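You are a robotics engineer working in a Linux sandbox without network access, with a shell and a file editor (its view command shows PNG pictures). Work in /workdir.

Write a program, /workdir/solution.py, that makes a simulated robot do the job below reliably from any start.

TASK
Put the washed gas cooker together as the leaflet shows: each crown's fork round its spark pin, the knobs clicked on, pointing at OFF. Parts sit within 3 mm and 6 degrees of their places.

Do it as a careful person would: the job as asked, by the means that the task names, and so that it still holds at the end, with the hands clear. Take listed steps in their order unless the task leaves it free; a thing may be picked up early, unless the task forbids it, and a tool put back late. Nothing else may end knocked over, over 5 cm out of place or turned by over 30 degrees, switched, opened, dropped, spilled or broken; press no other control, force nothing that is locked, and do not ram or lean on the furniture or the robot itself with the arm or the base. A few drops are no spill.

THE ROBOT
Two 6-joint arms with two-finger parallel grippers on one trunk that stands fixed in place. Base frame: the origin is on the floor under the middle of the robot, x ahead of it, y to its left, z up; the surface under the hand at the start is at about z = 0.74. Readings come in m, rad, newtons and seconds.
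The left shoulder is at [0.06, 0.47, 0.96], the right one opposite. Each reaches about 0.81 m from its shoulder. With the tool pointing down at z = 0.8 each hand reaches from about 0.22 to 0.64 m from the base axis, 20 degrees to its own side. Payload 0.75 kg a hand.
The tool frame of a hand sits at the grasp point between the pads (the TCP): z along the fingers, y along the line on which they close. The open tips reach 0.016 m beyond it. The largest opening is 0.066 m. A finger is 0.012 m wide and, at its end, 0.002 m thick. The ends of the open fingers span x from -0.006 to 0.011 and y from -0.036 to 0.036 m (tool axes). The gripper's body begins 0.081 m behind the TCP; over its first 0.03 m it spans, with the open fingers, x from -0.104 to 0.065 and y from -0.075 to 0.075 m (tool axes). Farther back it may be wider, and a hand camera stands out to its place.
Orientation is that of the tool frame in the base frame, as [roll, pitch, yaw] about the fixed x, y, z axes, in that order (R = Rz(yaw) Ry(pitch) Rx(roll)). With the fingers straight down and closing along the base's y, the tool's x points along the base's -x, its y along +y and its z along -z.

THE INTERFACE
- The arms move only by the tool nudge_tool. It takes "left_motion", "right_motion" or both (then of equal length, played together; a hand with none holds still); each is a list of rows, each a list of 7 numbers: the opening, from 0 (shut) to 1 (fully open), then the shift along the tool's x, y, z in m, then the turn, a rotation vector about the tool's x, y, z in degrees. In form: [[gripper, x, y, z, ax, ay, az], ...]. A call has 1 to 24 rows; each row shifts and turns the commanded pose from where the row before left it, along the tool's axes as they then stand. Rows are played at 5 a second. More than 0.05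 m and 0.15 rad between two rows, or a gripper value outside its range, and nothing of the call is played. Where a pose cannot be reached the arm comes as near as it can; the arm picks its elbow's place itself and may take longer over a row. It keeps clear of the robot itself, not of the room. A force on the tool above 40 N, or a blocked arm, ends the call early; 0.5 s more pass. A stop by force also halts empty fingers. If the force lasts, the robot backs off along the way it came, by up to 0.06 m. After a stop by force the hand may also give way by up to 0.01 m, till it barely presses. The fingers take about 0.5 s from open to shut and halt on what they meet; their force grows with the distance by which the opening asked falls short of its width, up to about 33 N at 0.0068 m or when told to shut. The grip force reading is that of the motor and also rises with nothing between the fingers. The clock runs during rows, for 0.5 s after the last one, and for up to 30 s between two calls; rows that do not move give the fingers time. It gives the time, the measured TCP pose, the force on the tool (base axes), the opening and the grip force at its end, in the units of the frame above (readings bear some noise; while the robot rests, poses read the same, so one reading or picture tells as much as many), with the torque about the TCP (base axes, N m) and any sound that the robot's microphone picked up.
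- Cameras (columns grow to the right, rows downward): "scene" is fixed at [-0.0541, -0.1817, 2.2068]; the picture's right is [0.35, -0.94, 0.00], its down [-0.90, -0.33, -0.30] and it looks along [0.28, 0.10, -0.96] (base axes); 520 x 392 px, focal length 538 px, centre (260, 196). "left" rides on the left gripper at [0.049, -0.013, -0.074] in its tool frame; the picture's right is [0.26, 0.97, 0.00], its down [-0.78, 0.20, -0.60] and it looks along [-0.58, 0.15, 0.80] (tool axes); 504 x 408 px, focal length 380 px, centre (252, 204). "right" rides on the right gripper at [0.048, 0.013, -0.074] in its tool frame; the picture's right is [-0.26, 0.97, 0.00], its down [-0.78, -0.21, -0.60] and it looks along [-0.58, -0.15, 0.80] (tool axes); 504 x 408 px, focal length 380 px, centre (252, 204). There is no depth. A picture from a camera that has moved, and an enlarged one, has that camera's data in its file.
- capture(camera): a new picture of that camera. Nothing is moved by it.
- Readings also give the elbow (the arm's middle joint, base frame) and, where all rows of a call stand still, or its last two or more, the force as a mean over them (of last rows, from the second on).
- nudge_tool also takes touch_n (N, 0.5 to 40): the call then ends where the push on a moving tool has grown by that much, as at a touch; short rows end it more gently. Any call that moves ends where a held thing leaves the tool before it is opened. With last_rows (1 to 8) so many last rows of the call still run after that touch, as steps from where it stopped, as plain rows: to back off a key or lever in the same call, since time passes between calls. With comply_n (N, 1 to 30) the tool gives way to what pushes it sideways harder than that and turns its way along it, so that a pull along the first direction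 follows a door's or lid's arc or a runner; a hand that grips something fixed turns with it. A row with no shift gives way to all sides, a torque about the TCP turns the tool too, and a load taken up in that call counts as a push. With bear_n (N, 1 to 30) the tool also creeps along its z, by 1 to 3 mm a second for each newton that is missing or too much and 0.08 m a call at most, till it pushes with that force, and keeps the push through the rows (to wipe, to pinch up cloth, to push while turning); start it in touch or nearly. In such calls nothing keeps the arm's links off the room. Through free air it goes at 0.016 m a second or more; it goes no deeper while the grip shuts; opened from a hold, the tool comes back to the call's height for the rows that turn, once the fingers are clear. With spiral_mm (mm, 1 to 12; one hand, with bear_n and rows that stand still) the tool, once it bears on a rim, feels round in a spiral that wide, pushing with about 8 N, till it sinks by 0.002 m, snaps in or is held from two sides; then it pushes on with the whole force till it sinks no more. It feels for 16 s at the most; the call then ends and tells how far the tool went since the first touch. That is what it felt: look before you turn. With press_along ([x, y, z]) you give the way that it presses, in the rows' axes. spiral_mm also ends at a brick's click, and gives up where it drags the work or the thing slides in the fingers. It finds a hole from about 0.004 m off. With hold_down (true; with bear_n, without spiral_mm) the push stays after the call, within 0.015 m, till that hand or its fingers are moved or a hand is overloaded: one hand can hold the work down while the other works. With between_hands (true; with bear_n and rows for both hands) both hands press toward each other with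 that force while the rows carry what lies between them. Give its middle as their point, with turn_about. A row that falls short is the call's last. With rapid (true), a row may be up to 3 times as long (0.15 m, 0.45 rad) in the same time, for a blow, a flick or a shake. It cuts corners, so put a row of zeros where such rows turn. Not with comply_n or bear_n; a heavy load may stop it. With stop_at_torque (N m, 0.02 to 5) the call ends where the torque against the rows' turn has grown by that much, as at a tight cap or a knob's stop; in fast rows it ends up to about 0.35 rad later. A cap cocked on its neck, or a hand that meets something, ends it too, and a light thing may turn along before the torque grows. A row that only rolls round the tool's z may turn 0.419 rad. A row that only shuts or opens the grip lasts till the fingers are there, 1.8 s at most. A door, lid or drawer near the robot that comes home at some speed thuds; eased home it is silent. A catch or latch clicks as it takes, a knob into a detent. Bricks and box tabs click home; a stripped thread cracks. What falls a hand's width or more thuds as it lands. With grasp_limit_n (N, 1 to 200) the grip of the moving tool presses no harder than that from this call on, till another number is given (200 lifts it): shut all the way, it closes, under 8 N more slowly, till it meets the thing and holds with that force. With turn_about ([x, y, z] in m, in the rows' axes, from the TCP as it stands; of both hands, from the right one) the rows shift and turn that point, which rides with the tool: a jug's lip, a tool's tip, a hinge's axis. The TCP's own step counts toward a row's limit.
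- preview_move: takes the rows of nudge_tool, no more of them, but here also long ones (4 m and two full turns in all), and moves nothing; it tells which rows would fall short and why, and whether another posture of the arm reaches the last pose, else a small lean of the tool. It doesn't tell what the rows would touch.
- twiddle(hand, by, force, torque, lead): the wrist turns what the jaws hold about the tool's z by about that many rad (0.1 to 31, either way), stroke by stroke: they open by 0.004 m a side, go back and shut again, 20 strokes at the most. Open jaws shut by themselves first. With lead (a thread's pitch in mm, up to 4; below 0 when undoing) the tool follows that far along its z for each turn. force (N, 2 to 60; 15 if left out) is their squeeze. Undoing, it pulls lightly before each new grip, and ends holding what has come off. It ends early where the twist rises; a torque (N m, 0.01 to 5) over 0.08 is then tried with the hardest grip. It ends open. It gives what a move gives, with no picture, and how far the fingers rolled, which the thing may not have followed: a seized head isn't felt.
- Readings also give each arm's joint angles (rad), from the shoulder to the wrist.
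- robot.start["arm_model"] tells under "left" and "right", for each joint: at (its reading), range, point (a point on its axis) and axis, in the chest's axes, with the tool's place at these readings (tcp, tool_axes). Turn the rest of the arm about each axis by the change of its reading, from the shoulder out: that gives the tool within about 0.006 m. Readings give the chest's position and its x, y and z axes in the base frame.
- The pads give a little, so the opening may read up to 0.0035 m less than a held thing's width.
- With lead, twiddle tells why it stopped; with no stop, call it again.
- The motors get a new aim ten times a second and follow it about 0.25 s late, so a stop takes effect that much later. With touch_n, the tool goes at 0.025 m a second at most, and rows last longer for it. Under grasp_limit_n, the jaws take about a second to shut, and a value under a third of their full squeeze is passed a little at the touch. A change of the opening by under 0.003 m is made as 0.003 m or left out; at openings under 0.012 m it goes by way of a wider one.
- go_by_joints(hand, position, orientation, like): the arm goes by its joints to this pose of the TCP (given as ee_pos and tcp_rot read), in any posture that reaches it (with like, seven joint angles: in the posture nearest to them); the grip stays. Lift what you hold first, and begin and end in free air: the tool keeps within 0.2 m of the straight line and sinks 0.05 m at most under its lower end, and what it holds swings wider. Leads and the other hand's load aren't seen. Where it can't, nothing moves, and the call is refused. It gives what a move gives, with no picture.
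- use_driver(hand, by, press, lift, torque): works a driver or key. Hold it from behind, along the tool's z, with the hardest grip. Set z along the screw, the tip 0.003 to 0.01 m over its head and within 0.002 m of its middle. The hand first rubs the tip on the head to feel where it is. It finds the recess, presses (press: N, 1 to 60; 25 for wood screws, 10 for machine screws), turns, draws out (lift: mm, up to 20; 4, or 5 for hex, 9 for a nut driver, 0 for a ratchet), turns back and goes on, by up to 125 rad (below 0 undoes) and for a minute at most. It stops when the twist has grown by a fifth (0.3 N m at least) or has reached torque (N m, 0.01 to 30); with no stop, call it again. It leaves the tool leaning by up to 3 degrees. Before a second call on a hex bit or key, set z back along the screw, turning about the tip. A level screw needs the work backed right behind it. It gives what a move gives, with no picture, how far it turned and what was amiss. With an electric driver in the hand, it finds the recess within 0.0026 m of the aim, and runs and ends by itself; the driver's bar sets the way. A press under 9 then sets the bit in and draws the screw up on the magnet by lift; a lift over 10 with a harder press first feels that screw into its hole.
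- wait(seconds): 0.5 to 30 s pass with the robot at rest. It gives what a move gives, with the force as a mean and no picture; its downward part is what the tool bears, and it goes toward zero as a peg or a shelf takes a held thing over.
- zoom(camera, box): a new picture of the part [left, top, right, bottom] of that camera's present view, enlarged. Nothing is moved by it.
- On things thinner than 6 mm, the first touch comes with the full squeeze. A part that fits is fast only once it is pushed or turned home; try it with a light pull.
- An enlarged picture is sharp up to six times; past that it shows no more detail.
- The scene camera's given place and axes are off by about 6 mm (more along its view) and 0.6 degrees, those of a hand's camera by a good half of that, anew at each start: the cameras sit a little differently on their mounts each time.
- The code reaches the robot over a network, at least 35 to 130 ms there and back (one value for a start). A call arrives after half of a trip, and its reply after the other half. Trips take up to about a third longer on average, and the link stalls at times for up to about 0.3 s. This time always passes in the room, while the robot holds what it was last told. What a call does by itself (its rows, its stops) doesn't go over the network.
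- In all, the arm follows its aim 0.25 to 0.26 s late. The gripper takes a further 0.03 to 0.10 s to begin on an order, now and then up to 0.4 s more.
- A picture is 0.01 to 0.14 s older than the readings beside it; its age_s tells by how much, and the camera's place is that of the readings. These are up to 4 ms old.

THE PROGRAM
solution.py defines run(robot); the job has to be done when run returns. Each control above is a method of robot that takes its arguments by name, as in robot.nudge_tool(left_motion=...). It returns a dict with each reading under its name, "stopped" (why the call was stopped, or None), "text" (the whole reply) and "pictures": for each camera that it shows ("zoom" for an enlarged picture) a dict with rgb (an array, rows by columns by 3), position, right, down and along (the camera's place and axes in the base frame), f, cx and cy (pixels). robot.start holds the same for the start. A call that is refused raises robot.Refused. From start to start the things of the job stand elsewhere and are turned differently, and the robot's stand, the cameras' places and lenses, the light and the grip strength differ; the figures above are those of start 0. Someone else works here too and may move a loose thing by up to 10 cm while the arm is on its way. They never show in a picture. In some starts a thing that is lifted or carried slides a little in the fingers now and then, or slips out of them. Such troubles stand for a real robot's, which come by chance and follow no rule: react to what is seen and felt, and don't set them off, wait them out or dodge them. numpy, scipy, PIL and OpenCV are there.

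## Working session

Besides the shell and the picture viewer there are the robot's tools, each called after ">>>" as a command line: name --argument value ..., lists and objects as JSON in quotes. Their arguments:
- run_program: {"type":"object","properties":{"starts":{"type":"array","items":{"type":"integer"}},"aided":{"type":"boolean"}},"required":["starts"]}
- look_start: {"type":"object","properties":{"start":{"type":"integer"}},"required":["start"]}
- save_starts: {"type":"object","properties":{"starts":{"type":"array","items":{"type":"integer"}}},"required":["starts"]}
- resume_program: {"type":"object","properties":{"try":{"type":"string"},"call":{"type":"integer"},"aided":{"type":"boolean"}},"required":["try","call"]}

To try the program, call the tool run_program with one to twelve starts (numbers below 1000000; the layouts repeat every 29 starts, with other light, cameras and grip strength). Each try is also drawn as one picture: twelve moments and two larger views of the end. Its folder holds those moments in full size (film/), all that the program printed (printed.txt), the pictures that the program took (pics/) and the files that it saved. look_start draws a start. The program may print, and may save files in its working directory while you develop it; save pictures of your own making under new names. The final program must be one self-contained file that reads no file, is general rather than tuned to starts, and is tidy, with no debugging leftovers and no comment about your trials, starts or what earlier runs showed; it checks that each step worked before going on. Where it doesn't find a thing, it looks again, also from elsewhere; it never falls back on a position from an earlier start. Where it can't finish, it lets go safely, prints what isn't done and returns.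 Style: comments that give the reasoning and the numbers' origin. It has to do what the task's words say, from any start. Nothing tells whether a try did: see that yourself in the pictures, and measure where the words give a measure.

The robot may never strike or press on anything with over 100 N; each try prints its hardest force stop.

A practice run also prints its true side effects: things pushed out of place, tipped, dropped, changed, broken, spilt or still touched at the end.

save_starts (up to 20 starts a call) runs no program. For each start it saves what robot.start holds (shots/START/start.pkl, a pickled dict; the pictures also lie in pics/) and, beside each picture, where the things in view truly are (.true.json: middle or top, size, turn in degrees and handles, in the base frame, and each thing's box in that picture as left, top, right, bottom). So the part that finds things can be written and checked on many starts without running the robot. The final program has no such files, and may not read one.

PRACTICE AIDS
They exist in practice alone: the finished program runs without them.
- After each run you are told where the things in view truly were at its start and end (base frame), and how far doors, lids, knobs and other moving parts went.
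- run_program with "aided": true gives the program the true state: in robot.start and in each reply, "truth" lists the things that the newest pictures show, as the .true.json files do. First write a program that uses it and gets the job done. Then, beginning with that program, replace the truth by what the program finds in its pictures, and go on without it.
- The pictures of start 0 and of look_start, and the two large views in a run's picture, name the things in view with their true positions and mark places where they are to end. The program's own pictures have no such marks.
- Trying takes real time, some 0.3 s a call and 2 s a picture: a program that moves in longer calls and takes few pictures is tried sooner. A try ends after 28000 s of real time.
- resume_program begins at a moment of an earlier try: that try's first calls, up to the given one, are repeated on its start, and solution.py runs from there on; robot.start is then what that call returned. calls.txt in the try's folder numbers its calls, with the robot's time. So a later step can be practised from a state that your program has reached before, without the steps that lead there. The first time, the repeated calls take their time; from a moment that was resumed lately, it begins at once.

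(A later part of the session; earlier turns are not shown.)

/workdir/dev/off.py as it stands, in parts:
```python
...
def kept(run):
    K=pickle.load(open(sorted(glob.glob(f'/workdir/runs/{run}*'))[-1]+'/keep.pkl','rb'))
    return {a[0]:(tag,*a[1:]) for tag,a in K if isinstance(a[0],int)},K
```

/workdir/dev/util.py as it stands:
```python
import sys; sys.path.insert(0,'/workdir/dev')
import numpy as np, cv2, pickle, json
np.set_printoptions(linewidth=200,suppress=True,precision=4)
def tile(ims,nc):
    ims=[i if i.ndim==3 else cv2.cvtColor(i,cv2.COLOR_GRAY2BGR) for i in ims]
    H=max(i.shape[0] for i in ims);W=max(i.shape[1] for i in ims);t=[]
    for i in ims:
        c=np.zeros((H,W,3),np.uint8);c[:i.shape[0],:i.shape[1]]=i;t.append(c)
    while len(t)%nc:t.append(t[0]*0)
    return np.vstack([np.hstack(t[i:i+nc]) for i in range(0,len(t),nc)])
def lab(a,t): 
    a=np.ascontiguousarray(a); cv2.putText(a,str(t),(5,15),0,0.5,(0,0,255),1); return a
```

```bash
cd /workdir/dev; cat src/35_arm.py
```

```text
# ---------------------------------------------------------------- arms

# Link sizes and joint ranges as robot.start["arm_model"] gives them. The last
# three axes meet in the wrist, so the joints follow from a pose in closed form.
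UPPER_ARM = np.array([0.06, 0.0, 0.30])
FOREARM, HAND = 0.30, 0.1998
JOINT_LOW = np.array([-3.05, -1.81, 0.25, -3.05, -1.83, -3.05])
JOINT_HIGH = np.array([3.05, 1.22, 3.10, 3.05, 2.19, 3.05])
# Planned poses leave room for corrections, and keep the wrist from lying straight, where it flips.
EASY_LOW = np.array([-2.9, -1.6, 0.2, -1.7, 0.22, -2.9])
EASY_HIGH = np.array([2.9, 1.205, 3.0, 1.7, 2.1, 2.9])
# Straight, the arm spans 0.606 m from shoulder to wrist.
STRETCH = 0.598
# Under the arm's weight the joints rest this far below their commands. Against its
# friction, a rising shoulder stays behind by SHOULDER_LAG more.
SAG = np.array([0, 1.0, 0.4, 0, 0, 0]) * DEG
SHOULDER_LAG = 2.3 * DEG
# N m per radian, from the force readings against the joints' lag behind their commands.
STIFFNESS = np.array([43, 265, 227, 10, 37, 10])
# The front edge and the top of the deck that carries both arms.
DECK_FRONT, DECK_TOP = 0.18, 0.835
# Folded inward over the deck, where it hides none of the table.
PARKED = np.array([1.45, -0.45, 1.95, 0.0, 1.64, 0.0])


class Arm:
    """One arm. `reading` and `command` are in the terms of the motors' readings;
    `pose` is where the fingers really are, by the calibration in `errors`."""

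    def __init__(self, robot, side):
        self.robot, self.side = robot, side
        self.sign = 1 if side == "right" else -1
        self.shoulder = (np.array(robot.start["chest position"])
                         + robot.start["arm_model"][side]["point"][1])
        self.errors = np.zeros(len(ARM_ERRORS))
        self.grip, self.heard = 1.0, ""
        self._take(robot.start)
        self.command = self.reading
        # The camera's pose in the hand: as stated, and as it turns out to be.
        self.nominal_mount = inv(self.reading) @ View(robot.start["pictures"][side]).given
        self.mount = self.nominal_mount

    def _take(self, reply):
        self.reply = reply
        self.heard += str(reply.get("heard", ""))
        axes = Rotation.from_euler("xyz", reply[self.side + "_tcp_rot"]).as_matrix()
        self.reading = frame(reply[self.side + "_ee_pos"], axes)
        self.width = reply[self.side + "_width"]
        self.force = np.array(reply[self.side + "_contact_force"])

    def forward(self, q):
        axes = rot_z(self.sign * q[0]) @ rot_y(q[1])
        elbow = self.shoulder + axes @ UPPER_ARM
        axes = axes @ rot_y(q[2])
        wrist = elbow + FOREARM * axes[:, 2]
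        axes = axes @ rot_z(self.sign * q[3]) @ rot_y(q[4]) @ rot_z(self.sign * q[5])
        return frame(wrist + HAND * axes[:, 2], axes)

    def joints(self, pose):
        """Joint angles for a pose; beyond its reach the arm is stretched toward it."""
        w = pose[:3, 3] - HAND * pose[:3, 2] - self.shoulder
        upper, crank = norm(UPPER_ARM), np.arctan2(UPPER_ARM[0], UPPER_ARM[2])
        cos = np.clip((w @ w - upper ** 2 - FOREARM ** 2) / (2 * upper * FOREARM), -1, 1)
        bend, azimuth = np.arccos(cos), np.arctan2(w[1], w[0])
        raised = (np.arctan2(np.hypot(w[0], w[1]), w[2]) - crank
                  - np.arctan2(FOREARM * np.sin(bend), upper + FOREARM * cos))
        r = (rot_z(azimuth) @ rot_y(raised + bend + crank)).T @ pose[:3, :3]
        return np.array([self.sign * azimuth, raised, bend + crank,
                         self.sign * np.arctan2(r[1, 2], r[0, 2]),
                         np.arccos(np.clip(r[2, 2], -1, 1)),
                         self.sign * np.arctan2(r[2, 1], -r[2, 0])])

    def stretch(self, poses):
        """How far the wrist is from the shoulder."""
        return np.linalg.norm(poses[..., :3, 3] - HAND * poses[..., :3, 2] - self.shoulder, axis=-1)

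    def strain(self, pose):
        """0 for a pose that is easy to hold, more near the arm's limits, infinite beyond them."""
        stretch, q = self.stretch(pose), self.joints(pose) - self.errors[:6]
        if stretch > STRETCH or np.any(q < EASY_LOW) or np.any(q > EASY_HIGH):
            return np.inf
        return (max(0, (stretch - 0.55) / 0.035) ** 2 + max(0, (q[1] - 1.1) / 0.06) ** 2
                + max(0, (0.5 - q[4]) / 0.2) ** 2 + (q[3] / 1.2) ** 2 + 0.2 * (q[5] / 2) ** 2)

    @staticmethod
    def _joint_errors(q, errors):
        """Fixed offsets, and a give of the wrist that grows as the hand leans out."""
        return errors[:6] + errors[6] * np.sin(q[1] + q[2] + q[4]) * np.eye(6)[4]

    def actual(self, reading, errors=None):
        errors = self.errors if errors is None else errors
        q = self.joints(reading)
        pose = self.forward(q + self._joint_errors(q, errors)) @ from_twist(errors[7:13])
        return shifted(pose, errors[13:])

    def as_read(self, pose):
        """The reading at which the fingers really are at `pose`."""
        q = self.joints(shifted(pose, -self.errors[13:]) @ inv(from_twist(self.errors[7:13])))
        return self.forward(np.clip(q - self._joint_errors(q, self.errors), JOINT_LOW, JOINT_HIGH))

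    @property
    def pose(self):
        return self.actual(self.reading)

    def settle(self):
        """Command the hand to stay where it has got to. This takes the load off it,
        and after a call that left the command unknown, makes it known again."""
        self.command = self.forward(np.clip(self.joints(self.reading) - SAG, JOINT_LOW, JOINT_HIGH))
        try:
            self._take(self.robot.go_by_joints(
                hand=self.side, position=self.command[:3, 3].tolist(), like=self.reply[self.side + "_joint angles"],
                orientation=Rotation.from_matrix(self.command[:3, :3]).as_euler("xyz").tolist()))
        except self.robot.Refused:
            say('   REFUSED settle', _tb.format_exc()[-200:])  #DBG
            self.command = self.reading

    def play(self, commands, **options):
        """Play commanded poses, in rows of the allowed length. Returns why it stopped early, or None."""
        commands = collections.deque(commands)
        while commands:
            rows = []
            while commands and len(rows) < 24:
                step = to_twist(inv(self.command) @ commands[0])
                count = int(max(norm(step[:3]) / 0.045, norm(step[3:]) / 0.14)) + 1
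                step = step / count
                self.command = self.command @ from_twist(step)
                rows.append([float(v) for v in (self.grip, *step[:3], *step[3:] / DEG)])
                if count == 1:
                    commands.popleft()
            self._take(self.robot.nudge_tool(**{self.side + "_motion": rows}, **options))
            keep('lag', self.side, self.joints(self.command), self.joints(self.reading), self.force, self.reply[self.side + '_moment'], bool(options or self.reply['stopped']))  #DBG
            stopped = self.reply["stopped"]
            if stopped or options or "out of reach" in self.reply["text"]:
                self.settle()
            if stopped:
                return stopped
        return None

    def move(self, commands):
        stopped = self.play(commands)
        if stopped:
            raise Trouble(f"the {self.side} arm stopped: {stopped}")

    def path(self, goal, step):
        """Poses that lead to a goal by turning all joints evenly."""
        a, b = self.joints(self.reading), self.joints(self.as_read(goal))
        coarse = [self.forward(a + (b - a) * share) for share in np.linspace(0, 1, 11)]
        moves = [to_twist(inv(p) @ q) for p, q in zip(coarse, coarse[1:])]
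        count = int(10 * max(max(norm(m[:3]) / step, norm(m[3:]) / 0.13) for m in moves)) + 1
        return [self.actual(self.forward(a + (b - a) * k / count)) for k in range(count + 1)]

    def follow(self, poses):
        """Take the fingers through some poses, leading the shoulder wherever it rises."""
        commands, last, lead = [], self.joints(self.reading)[1], 0.0
        before = self.joints(self.reading), self.joints(self.command)  #DBG
        for pose in poses:
            q = self.joints(self.as_read(pose))
            if abs(q[1] - last) > 0.1 * DEG:
                last, lead = q[1], SHOULDER_LAG * (q[1] < last)
            commands.append(self.forward(np.clip(q - SAG - lead * np.eye(6)[1], JOINT_LOW, JOINT_HIGH)))
        self.move(commands)
        keep('follow', self.side, before, np.array([self.joints(c) for c in commands]), self.joints(self.reading), (self.pose - poses[-1])[:3, 3])  #DBG

    def steer(self, goal, point=TIP):
        """Move the command by what the hand still lacks to its `goal`, turning about `point`.

        The command thus keeps its lead over the hand, which friction demands."""
        # An almost straight arm no longer follows, so the hand rather leans out by a few degrees.
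        place = apply(goal, point)
        lean = frame(place) @ from_twist(np.r_[0, 0, 0, unit(np.cross(place - self.shoulder, UP)) * DEG]) @ frame(-place)
        for degree in range(8):
            if self.stretch(goal) > STRETCH:
                goal = lean @ goal
                say('    lean out')  #DBG
        pose, aim = self.pose, self.actual(self.command)
        axes = goal[:3, :3] @ pose[:3, :3].T @ aim[:3, :3]
        place += apply(aim, point) - apply(pose, point)
        target = self.as_read(frame(place - axes @ point, axes))
        count = int(norm(target[:3, 3] - self.command[:3, 3]) / (12 * MM)) + 1
        self.move([blend(self.command, target, (k + 1) / count) for k in range(count)])

    def slopes(self, point):
        """How `point` (in the hand) moves with each joint."""
        q, here = self.joints(self.reading), apply(self.pose, point)
        return np.array([apply(self.actual(self.forward(q + 1e-4 * axis)), point) - here for axis in np.eye(6)]).T / 1e-4

    def turn_joints(self, turns):
        self.move([self.forward(np.clip(self.joints(self.command) + turns, JOINT_LOW, JOINT_HIGH))])

    def push(self, point, force):
        """Press down with `force` more. A command that merely went down would also press outward."""
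        self.turn_joints(-force * self.slopes(point)[2] / STIFFNESS)

    def level_turns(self, point, shift):
        """Turns of waist, elbow and wrist that shift `point`; the shoulder has too much friction to reverse."""
        turns = np.zeros(6)
        turns[::2] = np.linalg.lstsq(self.slopes(point)[:, ::2], shift, 0.05)[0]
        return turns

    def stir(self, point, radius, down):
        """Take `point` once round a level circle and back to its middle, while the shoulder lets it `down`."""
        middle, fall, commands = self.joints(self.command), down / -self.slopes(point)[2, 1], []
        for k in range(1, 13):
            turns = self.level_turns(point, (k < 12) * radius * rot_z(k * 30 * DEG)[:, 0])
            turns[1] = fall * min(1, k / 6)
            commands.append(self.forward(np.clip(middle + turns, JOINT_LOW, JOINT_HIGH)))
        self.move(commands)

    def descend(self, point, goal, end, tolerance):
        """Let `point` (in the hand) down toward the place `goal`, until it is `end` over it
        or bears on something. Returns how high over the goal it has got.

        Reversing the shoulder takes 2 cm of command, so it only ever goes down. Waist
        and elbow follow closely; they aim so that the shoulder's arc passes through the goal."""
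        free, last = 4.0, np.inf
        for step in range(30):
            here, slopes = apply(self.pose, point), self.slopes(point)
            height = here[2] - goal[2]
            turns = np.linalg.solve(slopes[:, :3], goal - here + UP * min(height, 0))
            outward = slopes[:, 2] - slopes[:, 1] * slopes[2, 2] / slopes[2, 1]
            due = abs(turns) * (norm(slopes[:, 0]), 0, norm(outward)) > tolerance
            say(f'    de {(here - goal) / MM} f{self.force[2]:.0f} {"w" * int(due[0])}{"e" * int(due[2])}')  #DBG
            # The upward force read while it still sinks is friction; 5 N on top of that is a touch.
            if step and last - height > MM:
                free = max(free, min(self.force[2], 9.0))
            elif self.force[2] > free + 5:
                break
            # Friction alone keeps it within 6 mm of the commanded arc; farther off, it pushes on something.
            lag = slopes @ (self.joints(self.command) + SAG - self.joints(self.reading))
            if step and norm(lag - slopes[:, 1] * lag[2] / slopes[2, 1]) > 9 * MM:
                say('    WOUND', (self.joints(self.command) + SAG - self.joints(self.reading)) / DEG, self.force)  #DBG
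                break
            # It waits 6 mm short of the goal until the aim is good.
            waiting = due.any() and step < 16 and height > 2 * MM
            if height < end + 0.7 * MM and not waiting:
                break
            turns *= 0.9 * due
            down = np.clip(height - (max(end, 6 * MM) if waiting else end), 0, 4 * MM)
            turns[1] = max(0, (down + slopes[2, 2] * turns[2]) / -slopes[2, 1])
            self.turn_joints(np.r_[turns, 0, 0, 0])
            last = height
        return apply(self.pose, point)[2] - goal[2]

    def hull(self, opening):
        """Points over the hand's underside, closest together near the fingertips."""
        fingers = finger_points(np.vstack([FINGER_SKIN, FINGER_HEEL]), opening)
        return np.vstack([*fingers, HAND_BODY, apply(self.mount, CAMERA_BOX)])

    def picture(self):
        return View(self.robot.capture(camera=self.side)["pictures"][self.side])

    def look(self):
        return self.prepared(self.picture())

    def prepared(self, view):
        """A view from this hand, with its camera put right and the fingers masked out."""
        view.reading = view.given @ inv(self.nominal_mount)
        view.camera = self.mount
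        for shape in (FINGER_BLADE, FINGER_ROOT):
            for points in finger_points(shape, self.width):
                view.hide(points)
        view.camera = self.actual(view.reading) @ self.mount
        return view

        self.grip = float(np.clip(opening / FULL_OPENING, 0, 1))
        self.play([self.command] * 3)


# What is unknown about an arm, as standard deviations: the six joint offsets (the
# wrist's make up most of the stated 2 to 6 degrees), the wrist's give, and what
# is left over at the fingers and at the shoulder.
ARM_ERRORS = np.r_[np.array([0.7, 0.7, 0.7, 3, 3, 3, 0.5]) * DEG,
                   [1 * MM] * 3, [0.3 * DEG] * 3, [1.5 * MM] * 3]
```

```bash
cd /workdir/dev; cat > t64.py <<'EOF'
from off import *
import sys,collections
out=collections.defaultdict(list)
for d in sorted(sum((glob.glob(f'/workdir/runs/{r}_start*') for r in sys.argv[1:]),[])):
    run=d.split('/')[-1]
    try: N,K=kept(run)
    except Exception as e: continue
    hist=collections.defaultdict(list); cy=None
    for n in sorted(N):
        tr=N[n][5]
        if not tr: continue
        for x in tr:
            if 'cooker' in x['name'] and 'knob' not in x['name']: cy=x['yaw']
        for x in tr:
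            if 'crown' in x['name'] and abs(x['centre'][2]-.815)<.0015 and cy is not None:
                v=round((x['yaw']-cy+180)%360-180,1)
                if not hist[x['name']] or abs(hist[x['name']][-1][1]-v)>.6: hist[x['name']].append((n,v))
    print(run,{k[:8]:[b for a,b in v] for k,v in sorted(hist.items())})
print(tr[0])
EOF
python t64.py 036 037 038 039
```

```text
036_start13 {'large fl': [1.0, 0.0], 'medium f': [-1.0], 'small fl': [0.0]}
036_start17 {'large fl': [-1.0, -2.0], 'medium f': [0.0, 1.0], 'small fl': [0.0, -1.0, -3.0, 0.0]}
036_start28 {'large fl': [1.0], 'medium f': [-1.0, 1.0, -1.0], 'small fl': [0.0, 3.0]}
036_start42 {'large fl': [0.0, -1.0], 'medium f': [0.0, -1.0], 'small fl': [2.0]}
036_start5 {'large fl': [1.0, -1.0, 0.0, 1.0, 0.0], 'medium f': [-1.0, -2.0], 'small fl': [1.0, 2.0]}
036_start57 {'large fl': [1.0, -1.0, 0.0, 1.0, 0.0], 'medium f': [-1.0, -2.0], 'small fl': [1.0, 2.0]}
037_start59 {'large fl': [1.0], 'medium f': [1.0, -1.0], 'small fl': [0.0]}
037_start60 {'large fl': [1.0, 0.0], 'medium f': [1.0, -1.0], 'small fl': [-1.0, 0.0]}
037_start61 {'large fl': [3.0], 'medium f': [1.0, 0.0], 'small fl': [2.0]}
037_start62 {'large fl': [1.0, 2.0], 'medium f': [-1.0, -2.0], 'small fl': [1.0, 2.0]}
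037_start64 {'large fl': [1.0, 0.0], 'medium f': [-1.0, -2.0, 2.0], 'small fl': [-1.0, -3.0]}
037_start65 {'large fl': [-2.0], 'medium f': [1.0, 0.0], 'small fl': [0.0, 1.0]}
037_start66 {'large fl': [1.0, 0.0], 'medium f': [-1.0, 1.0], 'small fl': [-1.0, -2.0]}
037_start67 {'large fl': [-1.0, 0.0], 'medium f': [1.0, -1.0], 'small fl': [0.0]}
037_start68 {'large fl': [1.0], 'medium f': [1.0, 0.0, -1.0, 0.0, 2.0, -1.0, 0.0, -1.0, -3.0], 'small fl': [0.0, -2.0, -1.0]}
037_start69 {'large fl': [1.0], 'medium f': [0.0, 1.0], 'small fl': [-1.0, 0.0]}
037_start71 {'large fl': [1.0, 0.0], 'medium f': [-1.0], 'small fl': [2.0, 0.0]}
037_start86 {'large fl': [-1.0, 0.0], 'medium f': [0.0, -1.0], 'small fl': [-1.0, 0.0]}
038_start13 {'large fl': [1.0], 'medium f': [-1.0], 'small fl': [3.0, 5.0]}
038_start42 {'large fl': [3.0, 1.0], 'medium f': [0.0, -1.0], 'small fl': [2.0, -4.0]}
038_start57 {'medium f': [0.0], 'small fl': [1.0]}
038_start59 {'large fl': [1.0], 'medium f': [1.0], 'small fl': [-2.0, -4.0]}
038_start68 {'large fl': [1.0, -1.0], 'medium f': [-1.0, 1.0], 'small fl': [0.0, -1.0]}
038_start71 {'large fl': [1.0, -1.0], 'medium f': [-1.0, 0.0], 'small fl': [2.0]}
039_start57 {'large fl': [1.0, 0.0], 'medium f': [0.0, -1.0], 'small fl': [1.0, 3.0]}
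039_start58 {'large fl': [0.0, -2.0], 'medium f': [0.0], 'small fl': [2.0, -2.0]}
039_start63 {'large fl': [1.0], 'medium f': [-1.0, 0.0], 'small fl': [0.0, -1.0]}
039_start70 {'large fl': [-1.0], 'medium f': [0.0, -1.0], 'small fl': [0.0, 1.0]}
039_start72 {'large fl': [2.0, 1.0], 'medium f': [1.0, 4.0], 'small fl': [-1.0, -2.0]}
039_start73 {'large fl': [0.0, -1.0], 'medium f': [-2.0], 'small fl': [1.0, 0.0]}
039_start74 {'large fl': [0.0], 'medium f': [0.0, -1.0], 'small fl': [0.0, -3.0]}
039_start76 {'large fl': [1.0, -2.0], 'medium f': [-2.0, -1.0], 'small fl': [1.0, 0.0]}
039_start77 {'large fl': [-1.0, -2.0], 'medium f': [0.0, -1.0], 'small fl': [-2.0, 5.0]}
039_start78 {'large fl': [1.0, 0.0], 'medium f': [0.0], 'small fl': [0.0, 3.0]}
039_start79 {'large fl': [1.0], 'medium f': [-1.0, 1.0], 'small fl': [1.0, 2.0]}
039_start80 {'large fl': [1.0, 0.0], 'medium f': [-1.0, -2.0], 'small fl': [0.0, 4.0]}
{'name': 'table-top gas cooker', 'centre': [0.366, -0.036, 0.781], 'size': [0.5, 0.236, 0.083], 'yaw': -94.0, 'tilt': 0, 'foot_top_z': [0.74, 0.823]}
```

```bash
cd /workdir/dev; cat src/55_room.py src/50_survey.py
```

```text
# ---------------------------------------------------------------- room to move

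class Room:
    """How high things stand over each spot. The hand comes from above, so that is all it needs."""

    def __init__(self, calibration, parts):
        self.calibration, self.parts, self.sizes = calibration, parts, [None] * 3
        self.relief = np.zeros(MAP.shape[:2])
        self.bare = np.zeros(MAP.shape[:2])

    @property
    def cooker(self):
        return self.calibration.cooker

    @property
    def table(self):
        return self.cooker[2, 3] - COOKER_HEIGHT

    def seat(self, part):
        return self.cooker @ part.home

    def hide_parts(self, view, but=()):
        for part in self.parts:
            if part not in but and part.pose is not None:
                for hull in part.hulls:
                    view.hide(apply(part.pose, hull), 5)

    def on_cooker(self, places, margin=0.0):
        local = (places[..., :2] - self.cooker[:2, 3]) @ self.cooker[:2, :2]
        return ((local[..., 0] > COOKER_FRONT - margin) & (local[..., 0] < COOKER_BACK + margin)
                & (abs(local[..., 1]) < COOKER_SIDE + margin))

    def floor(self, places, margin=0.0):
        return self.table + COOKER_HEIGHT * self.on_cooker(places, margin)

    @staticmethod
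    def read(image, places):
        cells = np.round((places[..., :2] - MAP[0, 0]) / CELL).astype(int)
        return image[tuple(np.moveaxis(np.clip(cells, 0, np.array(image.shape) - 1), -1, 0))]

    def posts(self, *without):
        """The cooker's fittings and the parts as upright cylinders: x, y, radius, top."""
        fittings = np.array([each for y in BURNERS for each in (
            (0, y, DISH_FOOT, DISH_HEIGHT), (0, y, SOCKET["large"], SOCKET_HEIGHT),
            (PIN_X["medium"], y, 7 * MM, PIN_HEIGHT), (STEM_X, y, STEM_RADIUS, STEM_HEIGHT))] + [INLET])
        fittings[:, [0, 1, 3]] = apply(self.cooker, fittings[:, [0, 1, 3]])
        return np.vstack([fittings] + [part.posts() for part in self.parts
                                       if part not in without and part.pose is not None])

    def headroom(self, points, margin, without=None):
        """By how much the lowest of the points (last axis but one) clears what stands within `margin` of it."""
        height = np.maximum(self.floor(points, margin), self.table + self.read(self.relief, points))
        height = np.maximum(height, DECK_TOP * (points[..., 0] < DECK_FRONT + margin))
        low, high = points[..., :2].reshape(-1, 2).min(0), points[..., :2].reshape(-1, 2).max(0)
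        for x, y, radius, top in self.posts(without):
            if np.all(low - radius - margin < (x, y)) and np.all((x, y) < high + radius + margin):
                near = np.hypot(points[..., 0] - x, points[..., 1] - y) < radius + margin
                height = np.maximum(height, top * near)
        return (points[..., 2] - height).min(-1)

    def is_free(self, places, part, gap, without=None):
        """Whether a part could stand flat at these places, `gap` from others, on the bare table or the cooker's top."""
        free = ~self.on_cooker(places, part.radius + 2 * gap) & (self.read(self.bare, places) > part.radius + gap)
        # What lies below the table's front edge may look like table. It surely reaches as far as the cooker does.
        free &= (places[..., :2] - self.cooker[:2, 3]) @ self.cooker[:2, 0] > COOKER_FRONT + part.radius + gap
        free |= self.on_cooker(places, -part.foot - 8 * MM)
        free &= places[..., 0] > DECK_FRONT + part.radius + 2 * gap
        for x, y, radius, _ in self.posts(part, without):
            free &= np.hypot(places[..., 0] - x, places[..., 1] - y) > radius + part.radius + gap
        return free

    def spots(self, part, shoulders, goal):
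        """A few places to set a part down at, handy for the arms at these shoulders and else near the goal."""
        places = MAP[::2, ::2].reshape(-1, 2)
        spots = np.c_[places, self.floor(places)][self.is_free(places, part, 14 * MM)]
        # An upright hand works best at up to 0.5 m from its shoulder.
        far = np.max([np.hypot(*(spots - shoulder)[:, :2].T) for shoulder in shoulders], 0).clip(0.5)
        chosen = []
        for spot in spots[np.argsort(far + 0.1 * np.linalg.norm(spots - goal, axis=1))]:
            if all(norm(spot - other) > 50 * MM for other in chosen):
                chosen.append(spot)
                if len(chosen) == 6:
                    break
        return chosen


# ---------------------------------------------------------------- choosing grasps

HEADINGS = np.arange(72) * 5 * DEG
LEANS = np.r_[np.arange(0, 25, 5), np.arange(25, 51, 2.5)] * DEG
# Setting a part down and taking it anew is worth as much as a lean of 45 degrees.
RELAY_COST = 2.25
# What it costs to pass closer than this to something; the hand strays by a few millimetres.
# Brushing past is the last resort: the rounded edges guide the soft arm by.
BRUSHING_COST = 20.0
MARGINS = ((12 * MM, 1.0), (8 * MM, 2.0), (5 * MM, 4.0), (2 * MM, BRUSHING_COST), (-1.5 * MM, np.inf))
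Move = collections.namedtuple("Move", "cost arm part grip grasp target draw", defaults=[None])


def spun(table, yaw):
    """A table over headings in the room, read by headings about a part that has this yaw."""
    return np.roll(table, -int(round(yaw / HEADINGS[1])), 0)


class Hold:
    """One arm with one grip on one part. Its tables run over all headings and leans."""

    def __init__(self, room, arm, part, grip):
        self.room, self.arm, self.part, self.grip = room, arm, part, grip
        self.grasps = np.array([[grip.pose(heading, lean) for lean in LEANS] for heading in HEADINGS])
        self.points, shut = (arm.hull(opening) @ self.grasps[..., :3, :3].swapaxes(-1, -2) + self.grasps[..., None, :3, 3]
                             for opening in (grip.opening, grip.width))
        # All but the fingers' ends keeps a margin below it too; heights are surer than places.
        self.sag = 0.6 * np.outer(arm.hull(grip.opening)[:, 2] < -10 * MM, UP)
        self.own = np.where(part.in_the_way(self.points) | part.in_the_way(shut), np.inf, grip.cost)
        if grip.headings:
            self.own[~np.isin(np.round(HEADINGS / DEG), grip.headings)] = np.inf

    def costs(self, place, seated=False):
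        """How awkward it is to take or leave the part at a place."""
        costs = np.full(self.own.shape, np.inf)
        poses = level(place) @ self.grasps
        near = self.arm.stretch(poses) < STRETCH
        if near.any() and not (seated and self.grip.makeshift):
            # On a seat, the fingertips are meant to come close to the burner's own fittings.
            minded = self.points[0, 0, :, 2] > (30 * MM if seated else 0)
            points, sag = (self.points[near] + place)[:, minded], self.sag[minded]
            costs[near] = sum(np.where(self.room.headroom(points - margin * sag, margin, self.part) > 0, 0, cost)
                              for margin, cost in MARGINS)
            for h, l in np.argwhere(np.isfinite(costs)):
                costs[h, l] += self.arm.strain(poses[h, l]) + (LEANS[l] / (30 * DEG)) ** 2
        # Trouble would merely repeat itself in the same pose, so the hand is turned by some 25 degrees.
        for pose in self.part.shunned:
            if norm(pose[:3, 3] - place) < 0.12:
                costs += np.exp(((poses[..., :3, :3] * pose[:3, :3]).sum((2, 3)) - 3) / (25 * DEG) ** 2)
        if seated:
            # Within 2 cm of full stretch the hand moves in jerks, too coarse for a seat.
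            costs += (LEANS / self.part.easy_lean) ** 4 + ((self.arm.stretch(poses) - 0.56).clip(0) / 0.01) ** 2
        return costs

    def least(self, place, yaw):
        """The cost of the cheapest grasp, were the part to lie so."""
        return (spun(self.costs(place), yaw) + self.own).min()

    def best(self, here, yaw, there, place, yaws):
        """The cheapest move between two tables, over the yaws at which it may end. The part
        is carried level, so the lean stays the same and the heading turns with it."""
        taken = spun(here, yaw) + self.own
        totals = np.array([taken + spun(there, each) for each in yaws])
        k, h, l = np.unravel_index(totals.argmin(), totals.shape)
        return Move(totals[k, h, l], self.arm, self.part, self.grip, self.grasps[h, l], level(place, yaws[k]))


def plan(room, arms, part):
    """The next move for a part, and whether it ends on the seat or only at a spot on the way."""
    holds = [Hold(room, arm, part, grip) for arm in arms for grip in part.grips]
    seat, yaw = room.seat(part)[:3, 3], yaw_of(part.pose)
    seat_yaws = yaw_of(room.cooker) + np.arange(0, 2 * np.pi - 1e-6, part.period or HEADINGS[1])
    # Its height is the least sure of its measures, and it cannot be lower than what it stands on.
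    place = np.r_[part.pose[:2, 3], max(part.pose[2, 3], room.floor(part.pose[:3, 3]))]
    taking = [hold.costs(place) for hold in holds]
    seating = [hold.costs(seat, seated=True) for hold in holds]

    def cheapest(starts, start_yaw, ends, place, yaws):
        return min((hold.best(here, start_yaw, there, place, yaws) for hold, here, there in zip(holds, starts, ends)),
                   key=lambda move: move.cost)

    def handiest(tables):
        return holds[int(np.argmin([table.min() for table in tables]))].arm.shoulder

    best = direct = cheapest(taking, yaw, seating, seat, seat_yaws)
    if direct.cost > min((spun(here, yaw) + hold.own).min() for hold, here in zip(holds, taking)) + RELAY_COST:
        for spot in room.spots(part, (handiest(taking), handiest(seating)), seat):
            there = [hold.costs(spot) for hold in holds]
            for turn in HEADINGS[::2] if part.period else [0.0]:
                first = cheapest(taking, yaw, there, spot, [turn] if part.period else HEADINGS)
                cost = first.cost + RELAY_COST + cheapest(there, turn, seating, seat, seat_yaws).cost + norm(spot - seat)
                if cost < best.cost:
                    best = first._replace(cost=cost)
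    for moves in (shoves_for, rakes_for):
        if best.cost > BRUSHING_COST:
            best = min([best, *moves(room, holds, part, place)], key=lambda move: move.cost)
    if not np.isfinite(best.cost):
        raise Trouble("no grasp reaches it")
    return best, best is direct


def shoves_for(room, holds, part, place):
    """Close behind the cooker and far from both shoulders, there may be room for shut fingers
    only. These are the moves by which they shove the part to where one of the holds can take it."""
    yaw = yaw_of(part.pose)
    for arm, grip in itertools.product(dict.fromkeys(hold.arm for hold in holds), part.shoves):
        pusher = Hold(room, arm, part, grip)
        costs = spun(pusher.costs(place), yaw) + pusher.own
        for h, length in itertools.product(np.argsort(costs.min(1))[:2], (20 * MM, 30 * MM, 42 * MM)):
            way = place + np.outer((0.5, 1), rot_z(yaw + HEADINGS[h]) @ unit(np.array([grip.back, -grip.aside, 0])) * length)
            if np.isfinite(costs[h].min()) and room.is_free(way, part, 2 * MM).all() and np.all(room.floor(way) == room.floor(place)):
                after = min(hold.least(way[1], yaw) for hold in holds)
                if np.isfinite(after): say('   shoves', arm.side[0], part.shoves.index(grip), f'{costs[h].min():.1f} {after:.1f}', (way[1, :2] / MM).round().tolist())  #DBG
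                yield Move(costs[h].min() + after, arm, part, grip, pusher.grasps[h, costs[h].argmin()], level(way[1], yaw))


def rakes_for(room, holds, part, place):
    """A pot support lengthens the hand's reach by 5 cm. These are the moves that put its ring
    round a part, with the place to which the ring then draws that part."""
    arm = min((hold.arm for hold in holds), key=lambda arm: norm(arm.shoulder - place))
    tools = [each for each in room.parts if isinstance(each, Support) and each.pose is not None and not each.seated]
    if isinstance(part, Support) or not tools:
        return
    tool = min(tools, key=lambda each: norm(arm.shoulder - each.pose[:3, 3]))
    hold = Hold(room, arm, tool, tool.grips[0])
    taking = hold.costs(tool.pose[:3, 3])
    for turn, length in itertools.product(np.arange(-80, 81, 20) * DEG, np.arange(30, 121, 30) * MM):
        inward = rot_z(turn) @ unit((arm.shoulder - place) * (1, 1, 0))
        # The ring comes down clear of the part by twice what the fixed camera may err.
        way = place + np.outer(np.linspace(-13 * MM, length, 6) + RING_BORE - part.radius, inward)
        # Its radius is that of the prongs, which stand out by 4 mm.
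        if room.is_free(way, tool, -2 * MM, part).all():
            move = hold.best(taking, yaw_of(tool.pose), hold.costs(way[0]) + hold.costs(way[-1]), way[0], HEADINGS)
            after = min(each.least(place + length * inward, yaw_of(part.pose)) for each in holds)
            say('   rakes', room.parts.index(tool), round(turn / DEG), length, f'{move.cost:.1f} {after:.1f}')  #DBG
            yield move._replace(cost=move.cost + after + 10 * length, draw=(way[-1] - way[0], length * inward))


# ---------------------------------------------------------------- the fixed camera

# The table is at "about 0.74"; the cooker, once found, gives the exact height.
TABLE_GUESS = 0.74
# A map of all that the arms can reach.
CELL = 4 * MM
MAP = np.dstack(np.meshgrid(np.arange(0.05, 0.95, CELL), np.arange(-0.9, 0.9, CELL), indexing="ij"))


def disc(radius):
    steps = np.arange(-int(radius / CELL), int(radius / CELL) + 1) * CELL
    return (np.hypot(*np.meshgrid(steps, steps)) <= radius).astype(np.uint8)


def mean_over(image, outer, inner=0.0):
    """The mean of a map over a disc or ring round each cell."""
    steps = np.arange(-int(outer / CELL) - 1, int(outer / CELL) + 2) * CELL
    r = np.hypot(*np.meshgrid(steps, steps))
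    kernel = np.clip((outer - r) / CELL + 0.5, 0, 1) * (np.clip((r - inner) / CELL + 0.5, 0, 1) if inner else 1)
    return cv2.filter2D(image.astype(np.float32), -1, kernel / kernel.sum())


def fit_cooker(view, guesses):
    """The best fit of the cooker near some guesses; its stems and edges tell which side is its front."""
    found = max((view.fit(cooker_outline(["medium"] * 3), guess @ level(yaw=turn),
                          [5 * MM, 5 * MM, 0.2 * MM, 0.02 * DEG, 0.02 * DEG, 2 * DEG])
                 for guess in guesses for turn in (0, np.pi)), key=lambda fit: fit.hits)
    say('  cooker fit', found.hits, found.share, T6(found.pose))  #DBG
    if found.share < 0.25:
        raise Trouble("the cooker was not found")
    return level(found.pose[:3, 3], yaw_of(found.pose))


def cooker_in(view):
    """Find the cooker anywhere in a view from well above, by its row of three dishes."""
    poses = np.tile(level((0, 0, TABLE_GUESS + COOKER_HEIGHT)), (MAP[..., 0].size, 1, 1))
    poses[:, :2, 3] = MAP.reshape(-1, 2)
    rims = circle((0, 0, DISH_HEIGHT / 2), (DISH_FOOT + DISH_TOP) / 2, 48)
    blur = max(1.0, round(2.5 * MM * view.f / (view.camera[2, 3] - TABLE_GUESS)))
    dishes = view.match(lambda eye: rims, poses, blur).reshape(MAP.shape[:2])
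    best, yaws = np.zeros_like(dishes), np.zeros_like(dishes)
    for yaw in np.arange(0, np.pi, DEG):
        step = rot_z(yaw)[:2, 1] * BURNERS[0] / CELL
        row = sum(np.roll(dishes, np.round(k * step).astype(int), (0, 1)) for k in (-1, 0, 1))
        best, yaws = np.maximum(best, row), np.where(row > best, yaw, yaws)
    # Pot supports pass for dishes, so the whole outline decides among the likeliest rows.
    peaks = (best * (best == cv2.dilate(best, disc(20 * MM)))).ravel()
    return fit_cooker(view, [poses[cell] @ level(yaw=yaws.flat[cell]) for cell in np.argsort(-peaks)[:8]])


class Scene:
    """The fixed camera. `error` takes its stated pose to the calibrated one."""

    def __init__(self, robot):
        self.robot, self.error, self.last, self.first = robot, frame(), None, None

    def look(self):
        self.last = View(self.robot.capture(camera="scene")["pictures"]["scene"])
        self.last.camera = self.error @ self.last.given
        return self.last

    def zoom(self, pose, reach):
        """An enlarged picture of what lies within `reach` of a place."""
        middle = self.last.project(apply(inv(self.error @ self.last.given), pose[:3, 3]))
        half, size = reach * self.last.scale(pose), self.last.rgb.shape[1::-1]
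        box = np.r_[np.maximum(middle - half, 0), np.minimum(middle + half, size)]
        view = View(self.robot.zoom(camera="scene", box=box.tolist())["pictures"]["zoom"])
        view.camera = self.error @ view.given
        return view

    def find_cooker(self):
        rough = cooker_in(self.look())
        return fit_cooker(self.zoom(rough, COOKER_SIDE + 20 * MM), [rough])

    def align(self, room):
        """Put the camera's pose right by the cooker; it is given to 1.5 cm and 0.6 degrees."""
        view, outline = self.zoom(room.cooker, COOKER_SIDE + 40 * MM), cooker_outline(room.sizes)
        guesses = grid(room.cooker, 30 * MM, MM)
        found = view.fit(outline, guesses[view.match(outline, guesses, 2.0).argmax()],
                         [5 * MM, 5 * MM, 15 * MM] + [0.6 * DEG] * 3)
        note('align', None, found, room.cooker, view, outline)  #DBG
        if found.share > 0.3:
            self.error = room.cooker @ inv(found.pose) @ self.error

    def map(self, room):
        """Enter the bare table and what stands behind it in the room's maps. Returns places where parts may be."""
        view = self.look()
        self.first = self.first or view
        pixels = view.pixels(np.dstack([MAP, room.floor(MAP) + 10 * MM]))
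        colours, seen = view.sample(view.rgb, pixels), view.sample(view.free, pixels) > 0
        view.hide(apply(room.cooker, COOKER_BOX), 1)
        cooker = seen & (view.sample(view.free, pixels) == 0)
        table = np.median(colours[room.on_cooker(MAP, 0.15) & seen & ~cooker], 0)
        # The cooker is compared with how it looked while bare.
        usual = np.where(cooker[..., None], view.sample(self.first.rgb, pixels), table)
        strange = np.maximum(strangeness(colours, usual), ~seen)
        # No part is wider than 7 cm but for the supports' thin rings.
        foreign = cv2.morphologyEx(np.uint8(strange > 0.5), cv2.MORPH_OPEN, disc(36 * MM)) & ~cooker
        room.bare = CELL * cv2.distanceTransform(1 - foreign, cv2.DIST_L2, 3)
        foreign = cv2.dilate(foreign, disc(12 * MM))
        # The leaflet leans back at 70 degrees; whatever else lies beyond the bare table is taken for the same.
        room.relief = np.minimum(np.tan(70 * DEG) * CELL * np.cumsum(foreign * (MAP[..., 0] > room.cooker[0, 3] + 0.1), 0), 0.3)
        keep('map', strange, foreign, room.relief, ~cooker | room.on_cooker(MAP))  #DBG
        return [each for each in blobs(strange, ~cooker | room.on_cooker(MAP)) if not room.read(foreign, each[0])]


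def strangeness(colours, usual):
    """0 where a colour is the usual one, or that in shadow; 1 where it is plainly another."""
    ratio = np.log((colours + 4.0) / (usual + 4.0))
    grey = ratio.mean(-1)
    hue = np.linalg.norm(ratio - grey[..., None], axis=-1)
    return np.clip(np.maximum(hue / 0.15 - 0.6, abs(grey) / 0.4 - 1.2), 0, 1)


def blobs(strange, shown):
    """Cells of a map round which something of a part's size stands out, the plainest first."""
    def mean(outer, inner=0.0):
        return mean_over(strange * shown, outer, inner) / np.maximum(mean_over(shown, outer, inner), 0.4)

    discs = [mean(r) - mean(r + 14 * MM, r + 5 * MM) for r in np.arange(15, 31, 5) * MM]
    rings = mean(61 * MM, 53 * MM) - mean(48 * MM, 38 * MM)
    found = []
    for score, is_ring in ((np.max(discs, 0), False), (rings, True)):
        peaks = (score == cv2.dilate(score, disc(28 * MM))) & (score > 0.2)
        found += [(score[tuple(cell)], MAP[tuple(cell)], is_ring) for cell in np.argwhere(peaks)]
    return [each[1:] for each in sorted(found, key=lambda each: -each[0])]


def likely_poses(view, part, room):
    """The three places in a view at which edges run most like the part's round outline."""
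    pixels = np.argwhere(view.free[::3, ::3])[:, ::-1] * 3.0
    places = np.vstack([view.on_plane(pixels, height) for height in (room.table, room.cooker[2, 3])])
    places = places[(abs(places[:, 2] - room.floor(places)) < MM) & (np.linalg.norm(places - view.camera[:3, 3], axis=1) < 0.45)]
    poses = np.tile(np.eye(4), (len(places), 1, 1))
    poses[:, :3, 3] = places
    scores = view.match(solid_outline(part.solids[:part.round_solids]), poses, 2.0) if len(poses) else []
    for _ in range(3 * (len(poses) > 0)):
        yield poses[scores.argmax()]
        scores[np.linalg.norm(places - places[scores.argmax()], axis=1) < 20 * MM] = -1
```

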